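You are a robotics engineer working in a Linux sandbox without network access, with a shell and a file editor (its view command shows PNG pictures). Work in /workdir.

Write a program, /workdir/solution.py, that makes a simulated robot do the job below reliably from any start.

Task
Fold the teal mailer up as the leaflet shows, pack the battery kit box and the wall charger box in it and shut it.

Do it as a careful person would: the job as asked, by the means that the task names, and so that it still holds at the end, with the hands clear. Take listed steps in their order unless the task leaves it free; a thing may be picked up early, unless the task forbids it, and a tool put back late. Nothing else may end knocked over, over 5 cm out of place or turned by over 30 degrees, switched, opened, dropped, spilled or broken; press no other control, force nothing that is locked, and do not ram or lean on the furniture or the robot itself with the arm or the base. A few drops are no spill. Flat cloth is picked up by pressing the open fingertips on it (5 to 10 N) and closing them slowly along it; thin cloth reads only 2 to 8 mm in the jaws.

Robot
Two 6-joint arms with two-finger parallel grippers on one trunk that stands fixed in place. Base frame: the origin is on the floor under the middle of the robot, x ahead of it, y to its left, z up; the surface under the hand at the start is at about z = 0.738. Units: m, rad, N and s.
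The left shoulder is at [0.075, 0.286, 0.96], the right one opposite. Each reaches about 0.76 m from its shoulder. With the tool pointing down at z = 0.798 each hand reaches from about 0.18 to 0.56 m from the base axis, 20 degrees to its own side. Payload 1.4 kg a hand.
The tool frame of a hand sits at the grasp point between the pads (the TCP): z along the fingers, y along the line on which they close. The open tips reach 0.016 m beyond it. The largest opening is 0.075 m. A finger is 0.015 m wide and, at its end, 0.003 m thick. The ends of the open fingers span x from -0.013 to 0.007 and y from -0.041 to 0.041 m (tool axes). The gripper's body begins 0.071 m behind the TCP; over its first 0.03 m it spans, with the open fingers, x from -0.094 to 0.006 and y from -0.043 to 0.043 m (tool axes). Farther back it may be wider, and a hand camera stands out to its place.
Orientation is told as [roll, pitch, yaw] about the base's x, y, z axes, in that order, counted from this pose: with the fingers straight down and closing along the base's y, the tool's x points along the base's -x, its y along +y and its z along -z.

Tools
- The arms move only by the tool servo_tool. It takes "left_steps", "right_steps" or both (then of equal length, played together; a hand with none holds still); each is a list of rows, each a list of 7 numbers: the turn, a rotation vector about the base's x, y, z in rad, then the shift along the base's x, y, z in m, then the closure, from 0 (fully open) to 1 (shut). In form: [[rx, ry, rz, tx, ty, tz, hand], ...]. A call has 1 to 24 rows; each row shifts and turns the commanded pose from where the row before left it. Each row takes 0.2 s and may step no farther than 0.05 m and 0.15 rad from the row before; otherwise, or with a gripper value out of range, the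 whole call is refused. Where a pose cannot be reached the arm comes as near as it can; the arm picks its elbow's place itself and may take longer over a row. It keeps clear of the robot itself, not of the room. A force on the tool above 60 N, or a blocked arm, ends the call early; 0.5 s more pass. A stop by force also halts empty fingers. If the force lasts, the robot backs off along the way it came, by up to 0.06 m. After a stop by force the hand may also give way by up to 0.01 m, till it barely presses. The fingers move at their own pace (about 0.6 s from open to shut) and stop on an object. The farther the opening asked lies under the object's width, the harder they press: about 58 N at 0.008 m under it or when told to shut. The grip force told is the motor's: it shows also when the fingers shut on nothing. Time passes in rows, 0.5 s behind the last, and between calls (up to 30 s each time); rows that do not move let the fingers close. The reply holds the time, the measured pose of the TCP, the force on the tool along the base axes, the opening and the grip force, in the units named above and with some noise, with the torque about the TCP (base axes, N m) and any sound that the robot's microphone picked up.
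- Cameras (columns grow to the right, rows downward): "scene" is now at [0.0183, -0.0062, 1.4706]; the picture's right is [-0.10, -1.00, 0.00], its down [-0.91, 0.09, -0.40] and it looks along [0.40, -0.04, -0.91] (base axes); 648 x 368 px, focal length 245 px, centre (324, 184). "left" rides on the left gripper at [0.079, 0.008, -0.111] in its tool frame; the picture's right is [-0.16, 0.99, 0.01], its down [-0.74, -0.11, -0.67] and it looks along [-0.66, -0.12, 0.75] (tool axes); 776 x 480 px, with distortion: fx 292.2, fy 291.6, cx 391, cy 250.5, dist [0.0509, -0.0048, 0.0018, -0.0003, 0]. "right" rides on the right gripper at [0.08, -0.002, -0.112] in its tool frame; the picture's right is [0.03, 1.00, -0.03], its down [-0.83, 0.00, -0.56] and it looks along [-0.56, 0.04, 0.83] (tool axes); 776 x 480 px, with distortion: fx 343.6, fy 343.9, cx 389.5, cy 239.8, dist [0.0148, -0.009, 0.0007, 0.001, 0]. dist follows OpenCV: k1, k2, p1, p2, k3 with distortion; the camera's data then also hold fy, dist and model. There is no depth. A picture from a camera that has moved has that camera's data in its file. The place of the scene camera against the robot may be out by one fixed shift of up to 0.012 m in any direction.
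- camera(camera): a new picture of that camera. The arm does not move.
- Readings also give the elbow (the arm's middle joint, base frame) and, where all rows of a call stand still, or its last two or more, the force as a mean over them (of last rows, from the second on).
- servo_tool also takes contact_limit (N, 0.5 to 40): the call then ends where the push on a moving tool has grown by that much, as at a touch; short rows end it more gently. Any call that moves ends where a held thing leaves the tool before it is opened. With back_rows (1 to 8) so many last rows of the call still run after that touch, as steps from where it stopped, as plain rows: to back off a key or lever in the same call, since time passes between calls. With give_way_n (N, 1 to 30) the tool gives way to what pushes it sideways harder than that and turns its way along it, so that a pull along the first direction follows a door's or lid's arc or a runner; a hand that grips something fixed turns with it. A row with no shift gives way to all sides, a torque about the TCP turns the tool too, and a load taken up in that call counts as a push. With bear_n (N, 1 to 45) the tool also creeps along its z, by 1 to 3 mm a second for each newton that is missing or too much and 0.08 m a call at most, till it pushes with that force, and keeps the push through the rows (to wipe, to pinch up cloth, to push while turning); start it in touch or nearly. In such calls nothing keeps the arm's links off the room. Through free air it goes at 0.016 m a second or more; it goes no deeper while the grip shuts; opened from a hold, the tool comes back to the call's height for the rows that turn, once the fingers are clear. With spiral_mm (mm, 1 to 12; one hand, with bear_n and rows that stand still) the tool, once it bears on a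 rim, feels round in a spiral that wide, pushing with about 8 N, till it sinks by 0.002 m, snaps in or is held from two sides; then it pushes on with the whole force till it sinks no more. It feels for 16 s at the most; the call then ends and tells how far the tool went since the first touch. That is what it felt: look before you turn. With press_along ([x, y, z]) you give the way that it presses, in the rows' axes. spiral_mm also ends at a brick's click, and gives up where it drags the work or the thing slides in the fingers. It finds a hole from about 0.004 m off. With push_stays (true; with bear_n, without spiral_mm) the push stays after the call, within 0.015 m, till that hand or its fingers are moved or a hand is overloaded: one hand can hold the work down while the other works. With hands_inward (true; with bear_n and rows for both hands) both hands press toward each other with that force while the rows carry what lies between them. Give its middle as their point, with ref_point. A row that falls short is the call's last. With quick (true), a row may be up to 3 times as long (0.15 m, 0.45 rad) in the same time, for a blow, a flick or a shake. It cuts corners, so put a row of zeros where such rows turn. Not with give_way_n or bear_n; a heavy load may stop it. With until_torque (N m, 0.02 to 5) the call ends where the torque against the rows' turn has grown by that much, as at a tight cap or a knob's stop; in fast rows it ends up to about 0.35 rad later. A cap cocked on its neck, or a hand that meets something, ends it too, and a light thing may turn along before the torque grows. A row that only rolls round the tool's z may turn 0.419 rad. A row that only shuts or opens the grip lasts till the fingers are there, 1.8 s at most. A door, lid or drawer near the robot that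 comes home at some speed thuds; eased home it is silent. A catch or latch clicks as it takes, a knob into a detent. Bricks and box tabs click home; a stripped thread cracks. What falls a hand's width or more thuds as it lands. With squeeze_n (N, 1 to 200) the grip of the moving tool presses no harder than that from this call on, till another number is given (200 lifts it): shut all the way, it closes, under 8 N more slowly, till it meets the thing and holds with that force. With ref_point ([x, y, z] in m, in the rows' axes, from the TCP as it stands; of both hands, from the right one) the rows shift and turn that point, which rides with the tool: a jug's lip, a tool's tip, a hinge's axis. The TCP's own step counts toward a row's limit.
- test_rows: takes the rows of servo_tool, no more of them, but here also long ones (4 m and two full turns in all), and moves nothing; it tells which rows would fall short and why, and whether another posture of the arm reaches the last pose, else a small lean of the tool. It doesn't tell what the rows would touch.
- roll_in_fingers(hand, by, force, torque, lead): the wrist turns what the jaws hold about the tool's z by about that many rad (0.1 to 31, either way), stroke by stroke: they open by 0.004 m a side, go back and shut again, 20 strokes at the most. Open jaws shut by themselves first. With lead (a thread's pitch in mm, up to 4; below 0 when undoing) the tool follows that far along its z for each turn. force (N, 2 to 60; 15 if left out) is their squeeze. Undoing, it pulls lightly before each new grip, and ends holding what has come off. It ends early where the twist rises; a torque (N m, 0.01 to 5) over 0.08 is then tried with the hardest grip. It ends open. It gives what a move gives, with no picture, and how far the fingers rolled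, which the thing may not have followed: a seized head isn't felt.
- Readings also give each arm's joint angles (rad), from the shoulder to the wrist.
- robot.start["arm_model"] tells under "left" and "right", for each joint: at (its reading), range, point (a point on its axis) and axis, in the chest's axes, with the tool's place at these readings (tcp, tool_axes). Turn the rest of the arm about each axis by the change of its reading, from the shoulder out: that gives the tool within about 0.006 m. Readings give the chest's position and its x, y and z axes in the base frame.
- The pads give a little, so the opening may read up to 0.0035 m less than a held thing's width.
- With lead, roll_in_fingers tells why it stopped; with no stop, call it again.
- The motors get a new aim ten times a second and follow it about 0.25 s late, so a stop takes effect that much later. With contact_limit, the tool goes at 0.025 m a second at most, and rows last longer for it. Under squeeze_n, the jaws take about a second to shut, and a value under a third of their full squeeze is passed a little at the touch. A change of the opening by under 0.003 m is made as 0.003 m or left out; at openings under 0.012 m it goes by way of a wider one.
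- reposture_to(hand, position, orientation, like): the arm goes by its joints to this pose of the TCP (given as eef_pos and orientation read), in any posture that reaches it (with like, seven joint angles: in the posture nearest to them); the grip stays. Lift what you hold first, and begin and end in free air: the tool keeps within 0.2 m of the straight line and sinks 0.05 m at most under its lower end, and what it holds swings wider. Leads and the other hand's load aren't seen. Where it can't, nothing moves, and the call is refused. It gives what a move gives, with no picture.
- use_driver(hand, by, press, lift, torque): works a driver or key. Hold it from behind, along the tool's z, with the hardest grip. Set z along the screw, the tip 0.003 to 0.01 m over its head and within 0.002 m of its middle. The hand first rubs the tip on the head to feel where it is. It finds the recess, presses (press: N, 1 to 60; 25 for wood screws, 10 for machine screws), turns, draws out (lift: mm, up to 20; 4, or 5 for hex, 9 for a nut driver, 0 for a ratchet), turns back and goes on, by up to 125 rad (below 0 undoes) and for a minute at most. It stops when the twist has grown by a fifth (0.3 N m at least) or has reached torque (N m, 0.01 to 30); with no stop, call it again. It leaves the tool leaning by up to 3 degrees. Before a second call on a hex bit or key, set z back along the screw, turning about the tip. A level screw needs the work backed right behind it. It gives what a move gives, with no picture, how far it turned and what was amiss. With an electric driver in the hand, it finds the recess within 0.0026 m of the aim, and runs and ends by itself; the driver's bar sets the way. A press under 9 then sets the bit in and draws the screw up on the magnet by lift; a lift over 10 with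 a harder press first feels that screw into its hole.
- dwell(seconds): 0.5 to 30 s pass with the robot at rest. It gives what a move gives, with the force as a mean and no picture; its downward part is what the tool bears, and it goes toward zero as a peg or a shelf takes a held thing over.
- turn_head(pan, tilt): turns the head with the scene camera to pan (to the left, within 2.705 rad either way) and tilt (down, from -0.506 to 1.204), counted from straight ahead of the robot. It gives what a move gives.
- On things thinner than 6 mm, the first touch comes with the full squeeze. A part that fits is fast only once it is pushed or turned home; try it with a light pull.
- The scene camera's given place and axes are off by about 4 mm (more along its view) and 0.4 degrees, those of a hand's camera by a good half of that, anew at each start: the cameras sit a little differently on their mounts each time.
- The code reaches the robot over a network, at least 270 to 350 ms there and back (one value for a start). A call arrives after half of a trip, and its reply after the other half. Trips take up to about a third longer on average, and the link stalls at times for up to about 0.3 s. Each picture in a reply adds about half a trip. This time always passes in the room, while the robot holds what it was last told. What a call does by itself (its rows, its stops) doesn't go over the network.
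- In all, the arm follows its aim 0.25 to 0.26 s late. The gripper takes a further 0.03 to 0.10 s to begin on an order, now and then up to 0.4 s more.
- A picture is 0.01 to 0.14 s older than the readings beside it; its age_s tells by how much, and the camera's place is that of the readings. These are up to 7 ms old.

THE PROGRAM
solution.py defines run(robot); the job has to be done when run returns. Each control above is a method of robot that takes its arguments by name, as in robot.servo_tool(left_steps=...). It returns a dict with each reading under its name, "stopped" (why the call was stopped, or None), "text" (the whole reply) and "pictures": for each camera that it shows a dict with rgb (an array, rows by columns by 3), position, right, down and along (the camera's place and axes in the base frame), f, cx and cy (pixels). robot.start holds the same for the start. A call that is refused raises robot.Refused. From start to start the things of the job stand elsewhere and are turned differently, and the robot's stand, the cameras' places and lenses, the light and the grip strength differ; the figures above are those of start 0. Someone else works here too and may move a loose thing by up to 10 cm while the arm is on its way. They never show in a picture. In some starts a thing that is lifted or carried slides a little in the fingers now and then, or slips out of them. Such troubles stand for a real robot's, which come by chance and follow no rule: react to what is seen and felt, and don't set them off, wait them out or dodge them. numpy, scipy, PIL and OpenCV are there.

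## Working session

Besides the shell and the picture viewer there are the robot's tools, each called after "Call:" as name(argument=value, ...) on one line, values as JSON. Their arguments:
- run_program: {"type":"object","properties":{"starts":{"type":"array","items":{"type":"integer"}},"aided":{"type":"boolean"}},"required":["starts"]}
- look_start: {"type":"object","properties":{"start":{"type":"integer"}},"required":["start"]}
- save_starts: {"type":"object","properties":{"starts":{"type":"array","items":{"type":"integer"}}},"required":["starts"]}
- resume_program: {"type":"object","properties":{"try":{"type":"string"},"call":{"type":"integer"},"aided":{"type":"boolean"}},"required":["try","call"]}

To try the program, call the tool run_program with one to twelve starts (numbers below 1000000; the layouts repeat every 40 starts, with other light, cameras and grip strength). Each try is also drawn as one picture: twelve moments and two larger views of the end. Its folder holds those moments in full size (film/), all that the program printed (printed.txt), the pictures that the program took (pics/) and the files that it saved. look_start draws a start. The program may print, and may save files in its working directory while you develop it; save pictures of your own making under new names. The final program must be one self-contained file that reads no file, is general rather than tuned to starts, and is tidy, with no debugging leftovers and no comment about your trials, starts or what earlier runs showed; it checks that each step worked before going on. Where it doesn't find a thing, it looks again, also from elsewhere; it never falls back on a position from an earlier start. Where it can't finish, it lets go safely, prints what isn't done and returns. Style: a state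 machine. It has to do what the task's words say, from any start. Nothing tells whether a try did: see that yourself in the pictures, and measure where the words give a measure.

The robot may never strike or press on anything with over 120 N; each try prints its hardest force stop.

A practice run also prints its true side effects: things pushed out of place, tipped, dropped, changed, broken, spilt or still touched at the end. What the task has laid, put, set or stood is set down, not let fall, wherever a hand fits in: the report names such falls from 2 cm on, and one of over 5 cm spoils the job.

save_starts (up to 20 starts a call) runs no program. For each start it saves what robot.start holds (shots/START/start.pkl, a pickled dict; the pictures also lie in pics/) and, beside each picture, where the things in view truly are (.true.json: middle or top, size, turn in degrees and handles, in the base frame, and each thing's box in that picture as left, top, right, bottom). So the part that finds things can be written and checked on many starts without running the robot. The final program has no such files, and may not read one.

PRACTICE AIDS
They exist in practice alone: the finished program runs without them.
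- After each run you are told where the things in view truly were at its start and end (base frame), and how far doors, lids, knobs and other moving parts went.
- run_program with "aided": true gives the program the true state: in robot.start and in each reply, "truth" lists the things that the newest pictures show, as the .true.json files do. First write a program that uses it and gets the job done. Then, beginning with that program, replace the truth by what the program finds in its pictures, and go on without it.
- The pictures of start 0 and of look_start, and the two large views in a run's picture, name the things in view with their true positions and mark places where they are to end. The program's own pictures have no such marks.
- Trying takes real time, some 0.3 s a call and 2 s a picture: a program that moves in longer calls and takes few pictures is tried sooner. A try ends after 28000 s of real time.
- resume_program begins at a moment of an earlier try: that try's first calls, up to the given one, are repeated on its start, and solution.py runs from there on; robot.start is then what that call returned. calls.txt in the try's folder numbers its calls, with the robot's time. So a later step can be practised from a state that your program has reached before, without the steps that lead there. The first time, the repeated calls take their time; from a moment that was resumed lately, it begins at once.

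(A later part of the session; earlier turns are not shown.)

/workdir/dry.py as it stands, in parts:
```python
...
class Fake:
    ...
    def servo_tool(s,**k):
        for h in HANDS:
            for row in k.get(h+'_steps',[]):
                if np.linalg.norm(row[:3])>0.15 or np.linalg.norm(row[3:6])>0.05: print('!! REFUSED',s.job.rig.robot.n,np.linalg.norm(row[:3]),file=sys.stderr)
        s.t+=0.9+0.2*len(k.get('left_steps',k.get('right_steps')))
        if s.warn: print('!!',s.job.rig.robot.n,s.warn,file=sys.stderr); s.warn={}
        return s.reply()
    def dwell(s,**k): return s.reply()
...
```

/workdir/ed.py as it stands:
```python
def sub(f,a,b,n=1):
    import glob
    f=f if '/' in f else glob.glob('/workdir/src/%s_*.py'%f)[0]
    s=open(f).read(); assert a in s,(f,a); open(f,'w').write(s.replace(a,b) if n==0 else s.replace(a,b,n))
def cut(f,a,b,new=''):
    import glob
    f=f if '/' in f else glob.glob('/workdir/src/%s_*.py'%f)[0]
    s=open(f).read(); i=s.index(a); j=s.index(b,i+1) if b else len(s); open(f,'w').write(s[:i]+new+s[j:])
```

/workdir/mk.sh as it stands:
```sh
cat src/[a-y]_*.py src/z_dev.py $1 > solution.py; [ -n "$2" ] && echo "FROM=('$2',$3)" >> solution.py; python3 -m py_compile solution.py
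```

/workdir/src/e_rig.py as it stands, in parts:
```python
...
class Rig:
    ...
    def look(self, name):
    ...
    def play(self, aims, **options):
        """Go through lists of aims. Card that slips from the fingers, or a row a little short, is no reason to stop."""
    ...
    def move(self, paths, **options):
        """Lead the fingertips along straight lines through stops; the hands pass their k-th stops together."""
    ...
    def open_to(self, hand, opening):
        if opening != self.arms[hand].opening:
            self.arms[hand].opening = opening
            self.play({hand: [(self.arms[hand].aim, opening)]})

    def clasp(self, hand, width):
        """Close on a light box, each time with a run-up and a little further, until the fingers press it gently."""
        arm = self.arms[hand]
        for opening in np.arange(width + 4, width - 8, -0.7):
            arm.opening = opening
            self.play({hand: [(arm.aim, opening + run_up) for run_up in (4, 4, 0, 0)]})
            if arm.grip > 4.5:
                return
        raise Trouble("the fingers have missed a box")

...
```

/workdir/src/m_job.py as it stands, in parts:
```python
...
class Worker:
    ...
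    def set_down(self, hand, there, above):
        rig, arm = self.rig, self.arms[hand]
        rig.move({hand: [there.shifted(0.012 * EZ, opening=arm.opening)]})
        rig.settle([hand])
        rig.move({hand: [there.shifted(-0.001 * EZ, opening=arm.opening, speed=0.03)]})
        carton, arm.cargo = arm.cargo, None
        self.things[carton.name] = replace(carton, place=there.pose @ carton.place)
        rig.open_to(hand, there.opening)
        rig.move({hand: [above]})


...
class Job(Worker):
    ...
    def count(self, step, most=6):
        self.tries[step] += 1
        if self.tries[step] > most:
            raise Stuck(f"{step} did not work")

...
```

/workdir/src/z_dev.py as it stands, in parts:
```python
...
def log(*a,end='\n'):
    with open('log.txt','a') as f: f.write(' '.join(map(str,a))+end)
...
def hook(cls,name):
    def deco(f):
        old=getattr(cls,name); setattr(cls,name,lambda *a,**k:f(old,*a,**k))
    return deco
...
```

```bash
cd /workdir && cat > solution.py <<'EOF'
def run(robot):
    def go(*ws,q=0,**k):
        r=robot.servo_tool(right_steps=[[0]*6+[1-w/75] for w in ws],**k)
        if not q or 'crack' in r['text']: print('%g:%.1f/%.1f%s'%(ws[-1],r['right_width']*1000,r['right_finger_force'],'CRACK'*('crack' in r['text'])),end=' ')
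        return r
    go(56,squeeze_n=200)
    for k in range(24):
        go(49,q=1); go(44.3)
    print()
    for k in range(12):
        go(48,q=1); go(43.3)
    print()
    for k in range(12):
        go(47.5,q=1); go(42.7)
    print()
    for k in range(12):
        go(47,q=1); go(42.2)
EOF
python3 - <<'EOF'
import glob,re
for f in sorted(glob.glob('/workdir/runs/16[12]_*/moves.txt')):
    L=[l for l in open(f)]
    out=[]
    for a,b in zip(L,L[1:]):
        wa,wb=[float(re.findall(r' w([\d.]+)',x)[0]) for x in (a,b)]
        if wa>73 and 30<wb<58 and a.count('|')==1 and b.count('|')==1 and 'p0,0,0' in b: out.append(wb)
    print(f.split('/')[-2],out)
EOF
```

```text
161_start32 [46.4, 53.0, 46.0, 53.0]
161_start34 [53.8, 47.3, 53.8, 47.3]
161_start38 [56.2, 47.5, 56.2, 47.5]
161_start54 [51.7, 47.3, 32.0, 52.0, 51.7, 47.5]
161_start80 [48.6, 48.6]
161_start81 [42.6, 54.9, 42.8, 54.9]
161_start90 [45.8, 48.0, 45.4, 45.8, 48.0]
161_start98 [52.9, 46.2, 50.0, 52.9, 46.6]
162_start102 [43.6, 55.8, 49.6, 43.6, 55.8]
162_start82 [47.7, 54.0, 47.7, 54.0]
162_start83 [55.0, 44.6, 55.0, 55.0, 44.4, 44.6]
162_start84 [50.5, 43.3, 50.5, 35.3]
162_start85 [51.4, 43.7, 51.4, 44.8]
162_start86 [48.1, 53.0, 48.5, 53.0]
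162_start87 [44.2, 54.1, 54.1, 49.6, 44.2, 54.1]
162_start88 [52.9, 42.3, 50.1, 52.9, 43.0]
162_start89 [48.4, 42.2, 48.4, 42.2]
162_start99 [46.9, 55.4, 49.7, 50.2, 50.2, 49.7, 49.7, 50.2]
```

Call:
resume_program(try="162_start84", call=536)

```text
start 84: the program ran to its end; ended at 1427 s after 121 calls; force stops 0; side effects: post charger broken; the hand isn't clear of post charger; picture: runs/170_start84/film.png
truly, at the start (base frame, m): teal mailer middle [0.393, 0.126, 0.741], turned -85.0 degrees; battery kit box middle [0.324, -0.21, 0.748], turned 74.0 degrees; teal mailer inside top [0.397, 0.127, 0.743], turned -85.0 degrees; wall charger box middle [0.576, -0.089, 0.752], turned 21.0 degrees; teal mailer front wall middle [0.293, 0.117, 0.741], turned to 0.0 degrees (shut 90.0, open 0.0); teal mailer left front ear middle [0.281, 0.251, 0.741], turned to -0.0 degrees (shut 90.0, open 0.0); teal mailer right front ear middle [0.306, -0.017, 0.741], turned to -0.0 degrees (shut 90.0, open 0.0); teal mailer left outer wall middle [0.38, 0.269, 0.741], turned to 0.0 degrees (shut 90.0, open 0.0); lens ring middle [0.469, -0.425, 0.755], turned -94.0 degrees; teal mailer left wall top middle [0.376, 0.306, 0.741], turned to 0.0 degrees (shut 90.0, open 0.0); teal mailer right outer wall middle [0.406, -0.016, 0.741], turned to 0.0 degrees (shut 90.0, open 0.0); teal mailer back wall middle [0.494, 0.136, 0.741], turned to -0.0 degrees (shut 90.0, open 0.0); lens ring middle [0.473, -0.374, 0.755], turned -94.0 degrees; teal mailer left inner wall middle [0.373, 0.343, 0.741], turned to 0.0 degrees (shut 90.0, open 0.0); teal mailer right wall top middle [0.41, -0.054, 0.741], turned to 0.0 degrees (shut 90.0, open 0.0); teal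 mailer left back ear middle [0.48, 0.27, 0.741], turned to 0.0 degrees (shut 90.0, open 0.0)
truly, at the end (base frame, m): teal mailer middle [0.418, 0.064, 0.741], turned -93.0 degrees; battery kit box middle [0.427, 0.097, 0.751], turned -3.0 degrees; teal mailer inside top [0.422, 0.064, 0.743], turned -93.0 degrees; wall charger box middle [0.377, -0.386, 0.752], turned -92.0 degrees; lens ring middle [0.473, -0.374, 0.755], turned -94.0 degrees; lens ring middle [0.469, -0.425, 0.755], turned -94.0 degrees; camera module middle [0.477, -0.311, 0.758], turned -94.0 degrees; sim reader middle [0.525, -0.376, 0.757], turned -94.0 degrees; loudspeaker middle [0.521, -0.432, 0.757], turned -94.0 degrees; parts carrier middle [0.539, -0.353, 0.748], turned -94.0 degrees; earpiece middle [0.533, -0.264, 0.757], turned -94.0 degrees; phone battery pack middle [0.596, -0.374, 0.758], turned -94.0 degrees; charging coil middle [0.59, -0.453, 0.755], turned -94.0 degrees; charging port board middle [0.6, -0.31, 0.757], turned -94.0 degrees; logic board middle [0.604, -0.258, 0.757], turned -94.0 degrees; yellow cloth middle [0.33, 0.689, 0.758], its own corners [[0.411, 0.714, 0.746], [0.37, 0.645, 0.742], [0.249, 0.655, 0.741], [0.274, 0.794, 0.742]], 29% lying open
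truly, parts that move: teal mailer front wall turns from 90 (shut) to 0 (open) degrees: 0 at the start, 0 to 0 on the way, 0 at the end; teal mailer left front ear turns from 90 (shut) to 0 (open) degrees: -0 at the start, -0 to -0 on the way, -0 at the end; teal mailer right front ear turns from 90 (shut) to 0 (open) degrees: -0 at the start, -0 to -0 on the way, -0 at the end; teal mailer left outer wall turns from 90 (shut) to 0 (open) degrees: 0 at the start, 0 to 0 on the way, 0 at the end; teal mailer left wall top turns from 90 (shut) to 0 (open) degrees: 0 at the start, 0 to 0 on the way, 0 at the end; teal mailer right outer wall turns from 90 (shut) to 0 (open) degrees: 0 at the start, 0 to 0 on the way, 0 at the end; teal mailer back wall turns from 90 (shut) to 0 (open) degrees: -0 at the start, -0 to -0 on the way, -0 at the end; teal mailer left inner wall turns from 90 (shut) to 0 (open) degrees: 0 at the start, 0 to 0 on the way, 0 at the end
56:55.9/0.2 44.3:44.5/3.5 44.3:44.8/2.1 44.3:43.3/8.7 44.3:44.8/0.6 44.3:43.3/8.1 44.3:44.5/1.5 44.3:44.5/0.6 44.3:44.8/0.1 44.3:44.8/0.8 44.3:44.1/1.6 44.3:44.5/1.3 44.3:44.5/1.3 44.3:44.5/0.7 44.3:44.8/0.5 44.3:44.8/0.3 44.3:44.8/0.0 44.3:44.8/0.1 44.3:44.8/0.0 44.3:44.8/0.0 44.3:44.8/0.1 44.3:44.8/0.0 44.3:44.8/0.1 44.3:44.8/0.2 44.3:44.8/0.0 
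43.3:42.9/8.1 43.3:43.3/3.9 43.3:43.3/0.0CRACK 43.3:43.3/0.0 43.3:43.3/0.1 43.3:43.3/0.1 43.3:43.3/0.1 43.3:43.3/0.1 43.3:43.3/0.1 43.3:43.3/0.1 43.3:43.3/0.1 43.3:43.3/0.0 
42.7:42.6/0.0 42.7:42.6/0.1 42.7:42.6/0.0 42.7:42.6/0.1 42.7:42.6/0.1 42.7:42.6/0.1 42.7:42.6/0.1 42.7:42.6/0.1 42.7:42.6/0.1 42.7:42.6/0.0 42.7:42.6/0.0 42.7:42.6/0.1 
42.2:42.6/0.1 42.2:42.6/0.0 42.2:42.6/0.1 42.2:42.6/0.0 42.2:42.6/0.2 42.2:42.6/0.0 42.2:42.6/0.1 42.2:42.6/0.0 42.2:42.6/0.2 42.2:42.6/0.0 42.2:42.6/0.0 42.2:42.6/0.1
```

```bash
cd /workdir && cat > solution.py <<'EOF'
def run(robot):
    def go(*ws,q=0,**k):
        r=robot.servo_tool(right_steps=[[0]*6+[1-w/75] for w in ws],**k)
        if not q or 'crack' in r['text']: print('%.1f/%.0f%s'%(r['right_width']*1000,r['right_finger_force'],'CRACK'*('crack' in r['text'])),end=' ')
        return 'crack' in r['text']
    for n in (1,2,3,4,5,7):
        print('\nlimit',n,end=': ')
        go(56,q=1,squeeze_n=n)
        for k in range(12):
            go(52+k*.5,q=1)
            if go(0): return
            if k<4:
                print('>',end='')
                if go(0,0,0,0,0,0,0,0): return
EOF
```

```text
(no output)
```

Call:
resume_program(try="162_start84", call=536)

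```text
start 84: the program ran to its end; ended at 1610 s after 174 calls; force stops 0; side effects: post charger broken; post charger is still touched; picture: runs/171_start84/film.png
truly, at the start (base frame, m): teal mailer middle [0.393, 0.126, 0.741], turned -85.0 degrees; battery kit box middle [0.324, -0.21, 0.748], turned 74.0 degrees; teal mailer inside top [0.397, 0.127, 0.743], turned -85.0 degrees; wall charger box middle [0.576, -0.089, 0.752], turned 21.0 degrees; teal mailer front wall middle [0.293, 0.117, 0.741], turned to 0.0 degrees (shut 90.0, open 0.0); teal mailer left front ear middle [0.281, 0.251, 0.741], turned to -0.0 degrees (shut 90.0, open 0.0); teal mailer right front ear middle [0.306, -0.017, 0.741], turned to -0.0 degrees (shut 90.0, open 0.0); teal mailer left outer wall middle [0.38, 0.269, 0.741], turned to 0.0 degrees (shut 90.0, open 0.0); lens ring middle [0.469, -0.425, 0.755], turned -94.0 degrees; teal mailer left wall top middle [0.376, 0.306, 0.741], turned to 0.0 degrees (shut 90.0, open 0.0); teal mailer right outer wall middle [0.406, -0.016, 0.741], turned to 0.0 degrees (shut 90.0, open 0.0); teal mailer back wall middle [0.494, 0.136, 0.741], turned to -0.0 degrees (shut 90.0, open 0.0); lens ring middle [0.473, -0.374, 0.755], turned -94.0 degrees; teal mailer left inner wall middle [0.373, 0.343, 0.741], turned to 0.0 degrees (shut 90.0, open 0.0); teal mailer right wall top middle [0.41, -0.054, 0.741], turned to 0.0 degrees (shut 90.0, open 0.0); teal mailer left back ear middle [0.48, 0.27, 0.741], turned to 0.0 degrees (shut 90.0, open 0.0)
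truly, at the end (base frame, m): teal mailer middle [0.418, 0.064, 0.741], turned -93.0 degrees; battery kit box middle [0.427, 0.097, 0.751], turned -3.0 degrees; teal mailer inside top [0.422, 0.064, 0.743], turned -93.0 degrees; wall charger box middle [0.378, -0.389, 0.752], turned -92.0 degrees; lens ring middle [0.473, -0.374, 0.755], turned -94.0 degrees; lens ring middle [0.469, -0.425, 0.755], turned -94.0 degrees; camera module middle [0.477, -0.311, 0.758], turned -94.0 degrees; sim reader middle [0.525, -0.376, 0.757], turned -94.0 degrees; loudspeaker middle [0.521, -0.432, 0.757], turned -94.0 degrees; parts carrier middle [0.539, -0.353, 0.748], turned -94.0 degrees; earpiece middle [0.533, -0.264, 0.757], turned -94.0 degrees; phone battery pack middle [0.596, -0.374, 0.758], turned -94.0 degrees; charging coil middle [0.59, -0.453, 0.755], turned -94.0 degrees; charging port board middle [0.6, -0.31, 0.757], turned -94.0 degrees; logic board middle [0.604, -0.258, 0.757], turned -94.0 degrees; yellow cloth middle [0.33, 0.689, 0.758], its own corners [[0.411, 0.714, 0.746], [0.37, 0.645, 0.742], [0.249, 0.655, 0.741], [0.274, 0.794, 0.742]], 29% lying open
truly, parts that move: teal mailer front wall turns from 90 (shut) to 0 (open) degrees: 0 at the start, 0 to 0 on the way, 0 at the end; teal mailer left front ear turns from 90 (shut) to 0 (open) degrees: -0 at the start, -0 to -0 on the way, -0 at the end; teal mailer right front ear turns from 90 (shut) to 0 (open) degrees: -0 at the start, -0 to -0 on the way, -0 at the end; teal mailer left outer wall turns from 90 (shut) to 0 (open) degrees: 0 at the start, 0 to 0 on the way, 0 at the end; teal mailer left wall top turns from 90 (shut) to 0 (open) degrees: 0 at the start, 0 to 0 on the way, 0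 at the end; teal mailer right outer wall turns from 90 (shut) to 0 (open) degrees: 0 at the start, 0 to 0 on the way, 0 at the end; teal mailer back wall turns from 90 (shut) to 0 (open) degrees: -0 at the start, -0 to -0 on the way, -0 at the end; teal mailer left inner wall turns from 90 (shut) to 0 (open) degrees: 0 at the start, 0 to 0 on the way, 0 at the end

limit 1: 44.5/4 >44.5/3 44.1/5 >44.1/5 44.1/5 >44.1/5 44.1/6 >44.1/6 42.9/11 54.3/0CRACK 39.9/17 35.7/17 36.5/1 35.7/4 36.1/1 36.5/0 35.7/3 
limit 2: 36.1/2 >36.1/2 35.3/10 >33.8/5 34.2/2 >34.2/2 33.1/6 >33.1/6 33.4/3 33.1/4 33.4/2 32.7/21 32.7/6 32.7/5 33.1/2 33.1/1 
limit 3: 32.7/3 >32.7/4 32.7/5 >32.7/5 31.9/5 >31.9/5 31.9/4 >31.9/6 31.5/5 31.2/5 31.2/5 31.5/2 31.5/4 31.9/2 30.8/5 30.8/6 
limit 4: 30.8/6 >30.8/6 30.4/18 >30.8/7 30.4/22 >30.4/5 30.0/6 >30.0/6 30.8/2 30.0/6 29.6/6 29.6/6 30.0/2 29.6/4 29.3/6 29.6/2 
limit 5: 29.3/8 >29.3/7 29.3/6 >29.3/6 28.9/22 >28.9/6 28.9/6 >28.9/7 28.9/7 28.9/6 28.9/6 28.9/6 28.9/6 28.5/22 28.1/22 28.5/6 
limit 7: 28.1/7 >28.1/7 28.1/7 >28.1/6 27.7/10 >27.7/10 28.1/7 >28.1/7 27.7/10 28.1/7 28.1/7 28.1/6 27.7/7 28.1/6 27.7/9 27.7/7
```

```bash
cd /workdir && cat > solution.py <<'EOF'
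def run(robot):
    def go(*ws,q=0,**k):
        r=robot.servo_tool(right_steps=[[0]*6+[1-w/75] for w in ws],**k)
        if not q or 'crack' in r['text']: print('%.1f/%.0f%s'%(r['right_width']*1000,r['right_finger_force'],'CRACK'*('crack' in r['text'])),end=' ')
        if 'crack' in r['text']: raise SystemExit
    def mv(w,s):
        r=robot.servo_tool(right_steps=[[0]*5+[s*0.0006,1-w/75],[0]*5+[-s*0.0006,1-w/75]]*2)
        print('%.1f/%.0f%s'%(r['right_width']*1000,r['right_finger_force'],'CRACK'*('crack' in r['text'])),end=' ')
        if 'crack' in r['text']: raise SystemExit
    try:
        go(56,squeeze_n=200)
        print('\nmoving rows 44.2',end=': ')
        for k in range(20): go(50,q=1); mv(44.2,1)
        print('\nmoving rows 42.6',end=': ')
        for k in range(20): go(50,q=1); mv(42.6,1)
        print('\n3mm 44.2',end=': ')
        for k in range(20): go(47.25,q=1); go(44.2)
        print('\n3mm 42.6',end=': ')
        go(56,q=1)
        for k in range(20): go(45.65,q=1); go(42.6)
    except SystemExit: pass
EOF
```

```text
(no output)
```

Call:
resume_program(try="162_start84", call=536)

```text
start 84: the program ran to its end; ended at 1348 s after 43 calls; force stops 0; side effects: post charger broken; the hand isn't clear of post charger; picture: runs/172_start84/film.png
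truly, at the start (base frame, m): teal mailer middle [0.393, 0.126, 0.741], turned -85.0 degrees; battery kit box middle [0.324, -0.21, 0.748], turned 74.0 degrees; teal mailer inside top [0.397, 0.127, 0.743], turned -85.0 degrees; wall charger box middle [0.576, -0.089, 0.752], turned 21.0 degrees; teal mailer front wall middle [0.293, 0.117, 0.741], turned to 0.0 degrees (shut 90.0, open 0.0); teal mailer left front ear middle [0.281, 0.251, 0.741], turned to -0.0 degrees (shut 90.0, open 0.0); teal mailer right front ear middle [0.306, -0.017, 0.741], turned to -0.0 degrees (shut 90.0, open 0.0); teal mailer left outer wall middle [0.38, 0.269, 0.741], turned to 0.0 degrees (shut 90.0, open 0.0); lens ring middle [0.469, -0.425, 0.755], turned -94.0 degrees; teal mailer left wall top middle [0.376, 0.306, 0.741], turned to 0.0 degrees (shut 90.0, open 0.0); teal mailer right outer wall middle [0.406, -0.016, 0.741], turned to 0.0 degrees (shut 90.0, open 0.0); teal mailer back wall middle [0.494, 0.136, 0.741], turned to -0.0 degrees (shut 90.0, open 0.0); lens ring middle [0.473, -0.374, 0.755], turned -94.0 degrees; teal mailer left inner wall middle [0.373, 0.343, 0.741], turned to 0.0 degrees (shut 90.0, open 0.0); teal mailer right wall top middle [0.41, -0.054, 0.741], turned to 0.0 degrees (shut 90.0, open 0.0); teal mailer left back ear middle [0.48, 0.27, 0.741], turned to 0.0 degrees (shut 90.0, open 0.0)
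truly, at the end (base frame, m): teal mailer middle [0.418, 0.064, 0.741], turned -93.0 degrees; battery kit box middle [0.427, 0.097, 0.751], turned -3.0 degrees; teal mailer inside top [0.422, 0.064, 0.743], turned -93.0 degrees; wall charger box middle [0.376, -0.386, 0.752], turned -91.0 degrees; lens ring middle [0.473, -0.374, 0.755], turned -94.0 degrees; lens ring middle [0.469, -0.425, 0.755], turned -94.0 degrees; camera module middle [0.477, -0.311, 0.758], turned -94.0 degrees; sim reader middle [0.525, -0.376, 0.757], turned -94.0 degrees; loudspeaker middle [0.521, -0.432, 0.757], turned -94.0 degrees; parts carrier middle [0.539, -0.353, 0.748], turned -94.0 degrees; earpiece middle [0.533, -0.264, 0.757], turned -94.0 degrees; phone battery pack middle [0.596, -0.374, 0.758], turned -94.0 degrees; charging coil middle [0.59, -0.453, 0.755], turned -94.0 degrees; charging port board middle [0.6, -0.31, 0.757], turned -94.0 degrees; logic board middle [0.604, -0.258, 0.757], turned -94.0 degrees; yellow cloth middle [0.33, 0.689, 0.758], its own corners [[0.411, 0.714, 0.746], [0.37, 0.645, 0.742], [0.249, 0.655, 0.741], [0.274, 0.794, 0.742]], 29% lying open
truly, parts that move: teal mailer front wall turns from 90 (shut) to 0 (open) degrees: 0 at the start, 0 to 0 on the way, 0 at the end; teal mailer left front ear turns from 90 (shut) to 0 (open) degrees: -0 at the start, -0 to -0 on the way, -0 at the end; teal mailer right front ear turns from 90 (shut) to 0 (open) degrees: -0 at the start, -0 to -0 on the way, -0 at the end; teal mailer left outer wall turns from 90 (shut) to 0 (open) degrees: 0 at the start, 0 to 0 on the way, 0 at the end; teal mailer left wall top turns from 90 (shut) to 0 (open) degrees: 0 at the start, 0 to 0 on the way, 0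 at the end; teal mailer right outer wall turns from 90 (shut) to 0 (open) degrees: 0 at the start, 0 to 0 on the way, 0 at the end; teal mailer back wall turns from 90 (shut) to 0 (open) degrees: -0 at the start, -0 to -0 on the way, -0 at the end; teal mailer left inner wall turns from 90 (shut) to 0 (open) degrees: 0 at the start, 0 to 0 on the way, 0 at the end
55.9/0 
moving rows 44.2: 44.5/3 43.3/9 44.5/1 43.3/8 44.5/1 44.5/0 44.5/0 44.1/2 44.5/2 44.5/1 44.5/0 44.5/1 44.5/0 44.5/0 44.5/0 44.8/0 44.8/0 44.8/0 44.8/0 44.1/2 
moving rows 42.6: 42.9/0CRACK
```

```bash
cd /workdir && cat > solution.py <<'EOF'
def run(robot):
    def go(*ws,q=0,**k):
        r=robot.servo_tool(right_steps=[[0]*6+[1-w/75] for w in ws],**k)
        if not q or 'crack' in r['text']: print('%.1f/%.0f%s'%(r['right_width']*1000,r['right_finger_force'],'CRACK'*('crack' in r['text'])),end=' ')
        if 'crack' in r['text']: raise SystemExit
        return r
    try:
        go(56,squeeze_n=5)
        for k in range(30):
            go(50+k%6*.5,q=1)
            for w in (46,45.3,44.6,43.9,43.2,42.5,41.8,41.1):
                go(w+4.5,q=1)
                r=go(w,w,w,q=1)
                if r['right_finger_force']>3.5: break
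            print('%g:'%w,end=''); go(w,w,w)
    except SystemExit: pass
EOF
```

```text
(no output)
```

Call:
resume_program(try="162_start84", call=536)

```text
start 84: the program ran to its end; ended at 1343 s after 56 calls; force stops 0; side effects: post charger broken; the hand isn't clear of post charger; picture: runs/173_start84/film.png
truly, at the start (base frame, m): teal mailer middle [0.393, 0.126, 0.741], turned -85.0 degrees; battery kit box middle [0.324, -0.21, 0.748], turned 74.0 degrees; teal mailer inside top [0.397, 0.127, 0.743], turned -85.0 degrees; wall charger box middle [0.576, -0.089, 0.752], turned 21.0 degrees; teal mailer front wall middle [0.293, 0.117, 0.741], turned to 0.0 degrees (shut 90.0, open 0.0); teal mailer left front ear middle [0.281, 0.251, 0.741], turned to -0.0 degrees (shut 90.0, open 0.0); teal mailer right front ear middle [0.306, -0.017, 0.741], turned to -0.0 degrees (shut 90.0, open 0.0); teal mailer left outer wall middle [0.38, 0.269, 0.741], turned to 0.0 degrees (shut 90.0, open 0.0); lens ring middle [0.469, -0.425, 0.755], turned -94.0 degrees; teal mailer left wall top middle [0.376, 0.306, 0.741], turned to 0.0 degrees (shut 90.0, open 0.0); teal mailer right outer wall middle [0.406, -0.016, 0.741], turned to 0.0 degrees (shut 90.0, open 0.0); teal mailer back wall middle [0.494, 0.136, 0.741], turned to -0.0 degrees (shut 90.0, open 0.0); lens ring middle [0.473, -0.374, 0.755], turned -94.0 degrees; teal mailer left inner wall middle [0.373, 0.343, 0.741], turned to 0.0 degrees (shut 90.0, open 0.0); teal mailer right wall top middle [0.41, -0.054, 0.741], turned to 0.0 degrees (shut 90.0, open 0.0); teal mailer left back ear middle [0.48, 0.27, 0.741], turned to 0.0 degrees (shut 90.0, open 0.0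)
truly, at the end (base frame, m): teal mailer middle [0.418, 0.064, 0.741], turned -93.0 degrees; battery kit box middle [0.427, 0.097, 0.751], turned -3.0 degrees; teal mailer inside top [0.422, 0.064, 0.743], turned -93.0 degrees; wall charger box middle [0.377, -0.386, 0.752], turned -91.0 degrees; lens ring middle [0.473, -0.374, 0.755], turned -94.0 degrees; lens ring middle [0.469, -0.425, 0.755], turned -94.0 degrees; camera module middle [0.477, -0.311, 0.758], turned -94.0 degrees; sim reader middle [0.525, -0.376, 0.757], turned -94.0 degrees; loudspeaker middle [0.521, -0.432, 0.757], turned -94.0 degrees; parts carrier middle [0.539, -0.353, 0.748], turned -94.0 degrees; earpiece middle [0.533, -0.264, 0.757], turned -94.0 degrees; phone battery pack middle [0.596, -0.374, 0.758], turned -94.0 degrees; charging coil middle [0.59, -0.453, 0.755], turned -94.0 degrees; charging port board middle [0.6, -0.31, 0.757], turned -94.0 degrees; logic board middle [0.604, -0.258, 0.757], turned -94.0 degrees; yellow cloth middle [0.33, 0.689, 0.758], its own corners [[0.411, 0.714, 0.746], [0.37, 0.645, 0.742], [0.249, 0.655, 0.741], [0.274, 0.794, 0.742]], 29% lying open
truly, parts that move: teal mailer front wall turns from 90 (shut) to 0 (open) degrees: 0 at the start, 0 to 0 on the way, 0 at the end; teal mailer left front ear turns from 90 (shut) to 0 (open) degrees: -0 at the start, -0 to -0 on the way, -0 at the end; teal mailer right front ear turns from 90 (shut) to 0 (open) degrees: -0 at the start, -0 to -0 on the way, -0 at the end; teal mailer left outer wall turns from 90 (shut) to 0 (open) degrees: 0 at the start, 0 to 0 on the way, 0 at the end; teal mailer left wall top turns from 90 (shut) to 0 (open) degrees: 0 at the start, 0 to 0 on the way,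 0 at the end; teal mailer right outer wall turns from 90 (shut) to 0 (open) degrees: 0 at the start, 0 to 0 on the way, 0 at the end; teal mailer back wall turns from 90 (shut) to 0 (open) degrees: -0 at the start, -0 to -0 on the way, -0 at the end; teal mailer left inner wall turns from 90 (shut) to 0 (open) degrees: 0 at the start, 0 to 0 on the way, 0 at the end
55.9/0 43.9:43.7/8 44.6:44.1/3 43.9:43.7/6 43.9:43.3/8 44.6:44.1/4 44.1/0CRACK
```

```bash
cd /workdir && cat > solution.py <<'EOF'
def run(robot):
    def go(*ws,q=0,**k):
        r=robot.servo_tool(right_steps=[[0]*6+[1-w/75] for w in ws],**k)
        if not q or 'crack' in r['text']: print('%.1f/%.0f%s'%(r['right_width']*1000,r['right_finger_force'],'CRACK'*('crack' in r['text'])),end=' ')
        if 'crack' in r['text']: raise SystemExit
        return r
    try:
        for k in range(30):
            go(56+k%6*.5,q=1)
            go(*[0]*10,squeeze_n=1); print('>',end='')
            go(*[0]*6,squeeze_n=6); print('|',end='')
    except SystemExit: pass
EOF
```

```text
(no output)
```

Call:
resume_program(try="162_start84", call=536)

```text
start 84: the program ran to its end; ended at 1256 s after 2 calls; force stops 0; side effects: post charger broken; post charger is still touched; picture: runs/174_start84/film.png
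truly, at the start (base frame, m): teal mailer middle [0.393, 0.126, 0.741], turned -85.0 degrees; battery kit box middle [0.324, -0.21, 0.748], turned 74.0 degrees; teal mailer inside top [0.397, 0.127, 0.743], turned -85.0 degrees; wall charger box middle [0.576, -0.089, 0.752], turned 21.0 degrees; teal mailer front wall middle [0.293, 0.117, 0.741], turned to 0.0 degrees (shut 90.0, open 0.0); teal mailer left front ear middle [0.281, 0.251, 0.741], turned to -0.0 degrees (shut 90.0, open 0.0); teal mailer right front ear middle [0.306, -0.017, 0.741], turned to -0.0 degrees (shut 90.0, open 0.0); teal mailer left outer wall middle [0.38, 0.269, 0.741], turned to 0.0 degrees (shut 90.0, open 0.0); lens ring middle [0.469, -0.425, 0.755], turned -94.0 degrees; teal mailer left wall top middle [0.376, 0.306, 0.741], turned to 0.0 degrees (shut 90.0, open 0.0); teal mailer right outer wall middle [0.406, -0.016, 0.741], turned to 0.0 degrees (shut 90.0, open 0.0); teal mailer back wall middle [0.494, 0.136, 0.741], turned to -0.0 degrees (shut 90.0, open 0.0); lens ring middle [0.473, -0.374, 0.755], turned -94.0 degrees; teal mailer left inner wall middle [0.373, 0.343, 0.741], turned to 0.0 degrees (shut 90.0, open 0.0); teal mailer right wall top middle [0.41, -0.054, 0.741], turned to 0.0 degrees (shut 90.0, open 0.0); teal mailer left back ear middle [0.48, 0.27, 0.741], turned to 0.0 degrees (shut 90.0, open 0.0)
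truly, at the end (base frame, m): teal mailer middle [0.418, 0.064, 0.741], turned -93.0 degrees; battery kit box middle [0.427, 0.097, 0.751], turned -3.0 degrees; teal mailer inside top [0.422, 0.064, 0.743], turned -93.0 degrees; wall charger box middle [0.377, -0.386, 0.752], turned -90.0 degrees; lens ring middle [0.473, -0.374, 0.755], turned -94.0 degrees; lens ring middle [0.469, -0.425, 0.755], turned -94.0 degrees; camera module middle [0.477, -0.311, 0.758], turned -94.0 degrees; sim reader middle [0.525, -0.376, 0.757], turned -94.0 degrees; loudspeaker middle [0.521, -0.432, 0.757], turned -94.0 degrees; parts carrier middle [0.539, -0.353, 0.748], turned -94.0 degrees; earpiece middle [0.533, -0.264, 0.757], turned -94.0 degrees; phone battery pack middle [0.596, -0.374, 0.758], turned -94.0 degrees; charging coil middle [0.59, -0.453, 0.755], turned -94.0 degrees; charging port board middle [0.6, -0.31, 0.757], turned -94.0 degrees; logic board middle [0.604, -0.258, 0.757], turned -94.0 degrees; yellow cloth middle [0.33, 0.689, 0.758], its own corners [[0.411, 0.714, 0.746], [0.37, 0.645, 0.742], [0.249, 0.655, 0.741], [0.274, 0.794, 0.742]], 29% lying open
truly, parts that move: teal mailer front wall turns from 90 (shut) to 0 (open) degrees: 0 at the start, 0 to 0 on the way, 0 at the end; teal mailer left front ear turns from 90 (shut) to 0 (open) degrees: -0 at the start, -0 to -0 on the way, -0 at the end; teal mailer right front ear turns from 90 (shut) to 0 (open) degrees: -0 at the start, -0 to -0 on the way, -0 at the end; teal mailer left outer wall turns from 90 (shut) to 0 (open) degrees: 0 at the start, 0 to 0 on the way, 0 at the end; teal mailer left wall top turns from 90 (shut) to 0 (open) degrees: 0 at the start, 0 to 0 on the way, 0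 at the end; teal mailer right outer wall turns from 90 (shut) to 0 (open) degrees: 0 at the start, 0 to 0 on the way, 0 at the end; teal mailer back wall turns from 90 (shut) to 0 (open) degrees: -0 at the start, -0 to -0 on the way, -0 at the end; teal mailer left inner wall turns from 90 (shut) to 0 (open) degrees: 0 at the start, 0 to 0 on the way, 0 at the end
36.9/6CRACK
```

```bash
cd /workdir && cat > solution.py <<'EOF'
def run(robot):
    r=robot.dwell(seconds=0.5); print(r['right_width'], r['right_finger_force'])
EOF
for r in 100_start23 109_start30 111_start58 141_start29 144_start67; do echo $r; grep -B1 "In state \(clear\|pack\).*left the tool" runs/$r/log.txt | grep '\[' | cut -c1-50; done
```

```text
100_start23
   [99] stopped in row 15 (left hand): the held th
109_start30
   [90] stopped in row 5 (right hand): the held th
111_start58
   [84] stopped in row 5 (right hand): the held th
   [115] stopped in row 5 (right hand): the held t
141_start29
   [75] stopped in row 15 (right hand): the held t
144_start67
   [528] stopped in row 5 (right hand): the held t
```

Call:
resume_program(try="141_start29", call=75)

```text
start 29: the program ran to its end; ended at 156 s after 1 calls; force stops 0; side effects: post charger was dropped, not set down; wall charger box was let fall 10 cm into its place; picture: runs/175_start29/film.png
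truly, at the start (base frame, m): teal mailer middle [0.385, 0.162, 0.74], turned -101.0 degrees; battery kit box middle [0.331, -0.156, 0.747], turned 60.0 degrees; teal mailer inside top [0.389, 0.162, 0.742], turned -101.0 degrees; wall charger box middle [0.487, -0.181, 0.753], turned 85.0 degrees; loudspeaker middle [0.357, -0.532, 0.757], turned -100.0 degrees; sim reader middle [0.367, -0.475, 0.757], turned -100.0 degrees; lens ring middle [0.303, -0.518, 0.755], turned -100.0 degrees; lens ring middle [0.312, -0.468, 0.755], turned -100.0 degrees; vibration motor middle [0.378, -0.416, 0.756], turned -100.0 degrees; parts carrier middle [0.384, -0.454, 0.747], turned -100.0 degrees; camera module middle [0.323, -0.404, 0.757], turned -100.0 degrees; teal mailer front wall middle [0.286, 0.181, 0.74], turned to 0.0 degrees (shut 90.0, open 0.0); phone battery pack middle [0.442, -0.482, 0.757], turned -100.0 degrees; charging coil middle [0.428, -0.561, 0.754], turned -100.0 degrees; charging port board middle [0.454, -0.418, 0.756], turned -100.0 degrees; earpiece middle [0.387, -0.363, 0.757], turned -100.0 degrees
truly, at the end (base frame, m): teal mailer middle [0.385, 0.162, 0.74], turned -101.0 degrees; battery kit box middle [0.568, -0.341, 0.749], turned 29.0 degrees; teal mailer inside top [0.389, 0.162, 0.742], turned -101.0 degrees; wall charger box middle [0.328, -0.197, 0.753], turned 2.0 degrees; camera module middle [0.332, -0.354, 0.757], turned -100.0 degrees; earpiece middle [0.387, -0.363, 0.757], turned -100.0 degrees; teal mailer right inner wall middle [0.343, -0.052, 0.74], turned to 0.0 degrees (shut 90.0, open 0.0); camera module middle [0.323, -0.404, 0.757], turned -100.0 degrees; logic board middle [0.463, -0.366, 0.756], turned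 -100.0 degrees; vibration motor middle [0.378, -0.416, 0.756], turned -100.0 degrees; teal mailer right wall top middle [0.35, -0.015, 0.74], turned to 0.0 degrees (shut 90.0, open 0.0); charging port board middle [0.454, -0.418, 0.756], turned -100.0 degrees; teal mailer right outer wall middle [0.358, 0.022, 0.74], turned to 0.0 degrees (shut 90.0, open 0.0); parts carrier middle [0.384, -0.454, 0.747], turned -100.0 degrees; lens ring middle [0.312, -0.468, 0.755], turned -100.0 degrees; sim reader middle [0.367, -0.475, 0.757], turned -100.0 degrees
truly, parts that move: teal mailer front wall turns from 90 (shut) to 0 (open) degrees: 0 at the start, 0 to 0 on the way, 0 at the end; teal mailer left outer wall turns from 90 (shut) to 0 (open) degrees: 0 at the start, 0 to 0 on the way, 0 at the end; teal mailer back wall turns from 90 (shut) to 0 (open) degrees: -0 at the start, -0 to -0 on the way, -0 at the end; teal mailer left front ear turns from 90 (shut) to 0 (open) degrees: -0 at the start, -0 to -0 on the way, -0 at the end; teal mailer left wall top turns from 90 (shut) to 0 (open) degrees: 0 at the start, 0 to 0 on the way, 0 at the end; teal mailer left back ear turns from 90 (shut) to 0 (open) degrees: 0 at the start, 0 to 0 on the way, 0 at the end; teal mailer left inner wall turns from 90 (shut) to 0 (open) degrees: 0 at the start, 0 to 0 on the way, 0 at the end; teal mailer left lid wing turns from 90 (shut) to 0 (open) degrees: 0 at the start, 0 to 0 on the way, 0 at the end
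0.0141 0.0
```

```bash
cd /workdir && grep -n "" runs/167_start84/calls.txt | tail -14 | head -3; cat > exp/g2.py <<'EOF'
MOST=1; UNTIL=lambda job: job.rig.robot.n>FROM[1]+5
@hook(Rig,'swing')
def _(old,s,routes):
    a=s.arms['right']
    if not a.cargo: return old(s,routes)
    c=1-a.opening/WIDE
    for name,row in (('z',[0,0,0,0,0,.045]),('x',[0,0,0,.045,0,0]),('y',[0,0,0,0,.045,0]),('yaw',[0,0,.14,0,0,0]),('qz',[0,0,0,0,0,.1]),('qy',[0,0,0,0,.1,0])):
        row=np.array(row)
        r=s.robot.servo_tool(right_steps=[list(map(float,k*row))+[c] for k in (1,1,0,-1,-1,0)*2] if name[0]!='q' else [list(map(float,k*row))+[c] for k in (1,0,0,-1,0,0)*2],quick=name[0]=='q')
        log(name,r['right_width'],r['right_finger_force'],r['stopped']); s.look('right')
        if r['stopped']: break
    raise KeyError
EOF
sh mk.sh exp/g2.py 162_start84 530
```

```text
537:537 1251.8 s servo_tool
538:538 1252.9 s servo_tool
539:539 1254.8 s servo_tool
```

Call:
resume_program(try="162_start84", call=530)

```text
start 84: the program ran to its end; ended at 1298 s after 32 calls; force stops 0; side effects: post charger is still touched; picture: runs/176_start84/film.png
truly, at the start (base frame, m): teal mailer middle [0.393, 0.126, 0.741], turned -85.0 degrees; battery kit box middle [0.324, -0.21, 0.748], turned 74.0 degrees; teal mailer inside top [0.397, 0.127, 0.743], turned -85.0 degrees; wall charger box middle [0.576, -0.089, 0.752], turned 21.0 degrees; teal mailer front wall middle [0.293, 0.117, 0.741], turned to 0.0 degrees (shut 90.0, open 0.0); teal mailer left front ear middle [0.281, 0.251, 0.741], turned to -0.0 degrees (shut 90.0, open 0.0); teal mailer right front ear middle [0.306, -0.017, 0.741], turned to -0.0 degrees (shut 90.0, open 0.0); teal mailer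 left outer wall middle [0.38, 0.269, 0.741], turned to 0.0 degrees (shut 90.0, open 0.0); lens ring middle [0.469, -0.425, 0.755], turned -94.0 degrees; teal mailer left wall top middle [0.376, 0.306, 0.741], turned to 0.0 degrees (shut 90.0, open 0.0); teal mailer right outer wall middle [0.406, -0.016, 0.741], turned to 0.0 degrees (shut 90.0, open 0.0); teal mailer back wall middle [0.494, 0.136, 0.741], turned to -0.0 degrees (shut 90.0, open 0.0); lens ring middle [0.473, -0.374, 0.755], turned -94.0 degrees; teal mailer left inner wall middle [0.373, 0.343, 0.741], turned to 0.0 degrees (shut 90.0, open 0.0); teal mailer right wall top middle [0.41, -0.054, 0.741], turned to 0.0 degrees (shut 90.0, open 0.0); teal mailer left back ear middle [0.48, 0.27, 0.741], turned to 0.0 degrees (shut 90.0, open 0.0)
truly, at the end (base frame, m): teal mailer middle [0.418, 0.064, 0.741], turned -93.0 degrees; battery kit box middle [0.427, 0.097, 0.751], turned -3.0 degrees; teal mailer inside top [0.422, 0.064, 0.743], turned -93.0 degrees; wall charger box middle [0.381, -0.389, 0.808], turned -92.0 degrees; lens ring middle [0.473, -0.374, 0.755], turned -94.0 degrees; lens ring middle [0.469, -0.425, 0.755], turned -94.0 degrees; camera module middle [0.477, -0.311, 0.758], turned -94.0 degrees; sim reader middle [0.525, -0.376, 0.757], turned -94.0 degrees; loudspeaker middle [0.521, -0.432, 0.757], turned -94.0 degrees; vibration motor middle [0.529, -0.317, 0.757], turned -94.0 degrees; parts carrier middle [0.539, -0.353, 0.748], turned -94.0 degrees; earpiece middle [0.533, -0.264, 0.757], turned -94.0 degrees; phone battery pack middle [0.596, -0.374, 0.758], turned -94.0 degrees; charging coil middle [0.59, -0.453, 0.755], turned -94.0 degrees; charging port board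 middle [0.6, -0.31, 0.757], turned -94.0 degrees; logic board middle [0.604, -0.258, 0.757], turned -94.0 degrees
truly, parts that move: teal mailer front wall turns from 90 (shut) to 0 (open) degrees: 0 at the start, 0 to 89.4 on the way, 89.4 at the end; teal mailer left front ear turns from 90 (shut) to 0 (open) degrees: -0 at the start, -0 to 89.6 on the way, 89.6 at the end; teal mailer right front ear turns from 90 (shut) to 0 (open) degrees: -0 at the start, -0 to 89.6 on the way, 89.6 at the end; teal mailer left outer wall turns from 90 (shut) to 0 (open) degrees: 0 at the start, 0 to 89.6 on the way, 89.6 at the end; teal mailer left wall top turns from 90 (shut) to 0 (open) degrees: 0 at the start, 0 to 91.2 on the way, 91.2 at the end; teal mailer right outer wall turns from 90 (shut) to 0 (open) degrees: 0 at the start, 0 to 89.6 on the way, 89.6 at the end; teal mailer back wall turns from 90 (shut) to 0 (open) degrees: -0 at the start, -0 to 89.4 on the way, 89.4 at the end; teal mailer left inner wall turns from 90 (shut) to 0 (open) degrees: 0 at the start, 0 to 88.2 on the way, 88.2 at the end
```

```bash
cd /workdir && head -12 runs/176_*/log.txt; ls runs/176_*/pics | tail -16
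```

```text
resumed /workdir/runs/162_start84/ck_0530_.pkl
z 0.0441 5.1 None
x 0.0441 5.7 None
y 0.0441 4.5 None
yaw 0.0441 5.3 None
qz 0.0441 4.8 None
qy 0.0441 4.5 None
^^^^^^^^^^^^^^^^^^
  File "solution.py", line 2445, in carry
    self.move_carton(hand, name, partial(shift_carton, self.mailer, goal, packing))
    ~~~~~~~~~~~~~~~~^^^^^^^^^^^^^^^^^^^^^^^^^^^^^^^^^^^^^^^^^^^^^^^^^^^^^^^^^^^^^^^
  File "solution.py", line 2469, in move_carton
590_right.json
590_right.png
594_right.json
594_right.png
612_right.json
612_right.png
614_right.json
614_right.png
616_right.json
616_right.png
618_right.json
618_right.png
620_right.json
620_right.png
622_right.json
622_right.png
```

```bash
cd /workdir && python3 - <<'EOF'
from ed import *
sub('e','''        for opening in np.arange(width + 4, width - 8, -0.7):
            arm.opening = opening
            self.play({hand: [(arm.aim, opening + run_up) for run_up in (4, 4, 0, 0)]})
            if arm.grip > 4.5:
''','''        for opening in np.arange(width + 3.5, width - 8, -0.7):
            self.open_to(hand, opening + 4.5)
            arm.opening = opening
            self.play({hand: [(arm.aim, opening)] * 4}, squeeze_n=6)
            if arm.grip > 4.5:
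''')
sub('m','''        rig.move({hand: [above]})
''','''        rig.move({hand: [above]}, squeeze_n=200)
''')
EOF
cat > exp/g1.py <<'EOF'
MOST=1; UNTIL=lambda job: job.rig.robot.n>FROM[1]+60
@hook(Rig,'send')
def _(old,s,aims,**k):
    r=old(s,aims,**k); a=s.arms['right']
    if 30<a.opening<56 and (a.grip>1 or a.cargo): log('%.1f:%.1f/%.1f%s'%(a.opening,a.width*1000,a.grip,'c'*bool(a.cargo)),end=' ')
    return r
EOF
sh mk.sh exp/g1.py 162_start84 499
```

```text
(no output)
```

Call:
resume_program(try="162_start84", call=499)

```text
start 84: the program ran to its end; ended at 1341 s after 94 calls; force stops 0; side effects: none; picture: runs/177_start84/film.png
truly, at the start (base frame, m): teal mailer middle [0.393, 0.126, 0.741], turned -85.0 degrees; battery kit box middle [0.324, -0.21, 0.748], turned 74.0 degrees; teal mailer inside top [0.397, 0.127, 0.743], turned -85.0 degrees; wall charger box middle [0.576, -0.089, 0.752], turned 21.0 degrees; teal mailer front wall middle [0.293, 0.117, 0.741], turned to 0.0 degrees (shut 90.0, open 0.0); teal mailer left front ear middle [0.281, 0.251, 0.741], turned to -0.0 degrees (shut 90.0, open 0.0); teal mailer right front ear middle [0.306, -0.017, 0.741], turned to -0.0 degrees (shut 90.0, open 0.0); teal mailer left outer wall middle [0.38, 0.269, 0.741], turned to 0.0 degrees (shut 90.0, open 0.0); lens ring middle [0.469, -0.425, 0.755], turned -94.0 degrees; teal mailer left wall top middle [0.376, 0.306, 0.741], turned to 0.0 degrees (shut 90.0, open 0.0); teal mailer right outer wall middle [0.406, -0.016, 0.741], turned to 0.0 degrees (shut 90.0, open 0.0); teal mailer back wall middle [0.494, 0.136, 0.741], turned to -0.0 degrees (shut 90.0, open 0.0); lens ring middle [0.473, -0.374, 0.755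], turned -94.0 degrees; teal mailer left inner wall middle [0.373, 0.343, 0.741], turned to 0.0 degrees (shut 90.0, open 0.0); teal mailer right wall top middle [0.41, -0.054, 0.741], turned to 0.0 degrees (shut 90.0, open 0.0); teal mailer left back ear middle [0.48, 0.27, 0.741], turned to 0.0 degrees (shut 90.0, open 0.0)
truly, at the end (base frame, m): teal mailer middle [0.418, 0.064, 0.741], turned -93.0 degrees; battery kit box middle [0.425, 0.096, 0.751], turned -3.0 degrees; teal mailer inside top [0.422, 0.064, 0.743], turned -93.0 degrees; wall charger box middle [0.418, 0.026, 0.755], turned -3.0 degrees; teal mailer right lid wing middle [0.48, -0.063, 0.876], turned to 1.3 degrees (shut 90.0, open 0.0); teal mailer right wall top middle [0.412, -0.041, 0.81], turned to 94.5 degrees (shut 90.0, open 0.0); teal mailer right outer wall middle [0.412, -0.045, 0.776], turned to 89.6 degrees (shut 90.0, open 0.0); teal mailer right front ear middle [0.376, -0.039, 0.775], turned to 89.6 degrees (shut 90.0, open 0.0); teal mailer right inner wall middle [0.413, -0.037, 0.776], turned to 84.9 degrees (shut 90.0, open 0.0); teal mailer right back ear middle [0.449, -0.043, 0.775], turned to 89.6 degrees (shut 90.0, open 0.0); teal mailer lid middle [0.487, 0.06, 0.875], turned to -0.9 degrees (shut 90.0, open 0.0); teal mailer tuck flap middle [0.49, 0.06, 0.971], turned to -0.0 degrees (shut 90.0, open 0.0); teal mailer front wall middle [0.352, 0.068, 0.775], turned to 89.4 degrees (shut 90.0, open 0.0); teal mailer back wall middle [0.485, 0.06, 0.776], turned to 89.4 degrees (shut 90.0, open 0.0); teal mailer left wall top middle [0.425, 0.169, 0.81], turned to 91.2 degrees (shut 90.0, open 0.0); camera module middle [0.481, -0.26, 0.758], turned -94.0 degrees
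truly, parts that move: teal mailer front wall turns from 90 (shut) to 0 (open) degrees: 0 at the start, 0 to 145.4 on the way, 89.4 at the end; teal mailer left front ear turns from 90 (shut) to 0 (open) degrees: -0 at the start, -17.9 to 158.1 on the way, 89.6 at the end; teal mailer right front ear turns from 90 (shut) to 0 (open) degrees: -0 at the start, -18.8 to 158 on the way, 89.6 at the end; teal mailer left outer wall turns from 90 (shut) to 0 (open) degrees: 0 at the start, -4.5 to 90.5 on the way, 89.6 at the end; teal mailer left wall top turns from 90 (shut) to 0 (open) degrees: 0 at the start, -0.4 to 94.3 on the way, 91.2 at the end; teal mailer right outer wall turns from 90 (shut) to 0 (open) degrees: 0 at the start, -3 to 90.4 on the way, 89.6 at the end; teal mailer back wall turns from 90 (shut) to 0 (open) degrees: -0 at the start, -0 to 145.5 on the way, 89.4 at the end; teal mailer left inner wall turns from 90 (shut) to 0 (open) degrees: 0 at the start, 0 to 127.8 on the way, 88.2 at the end
```

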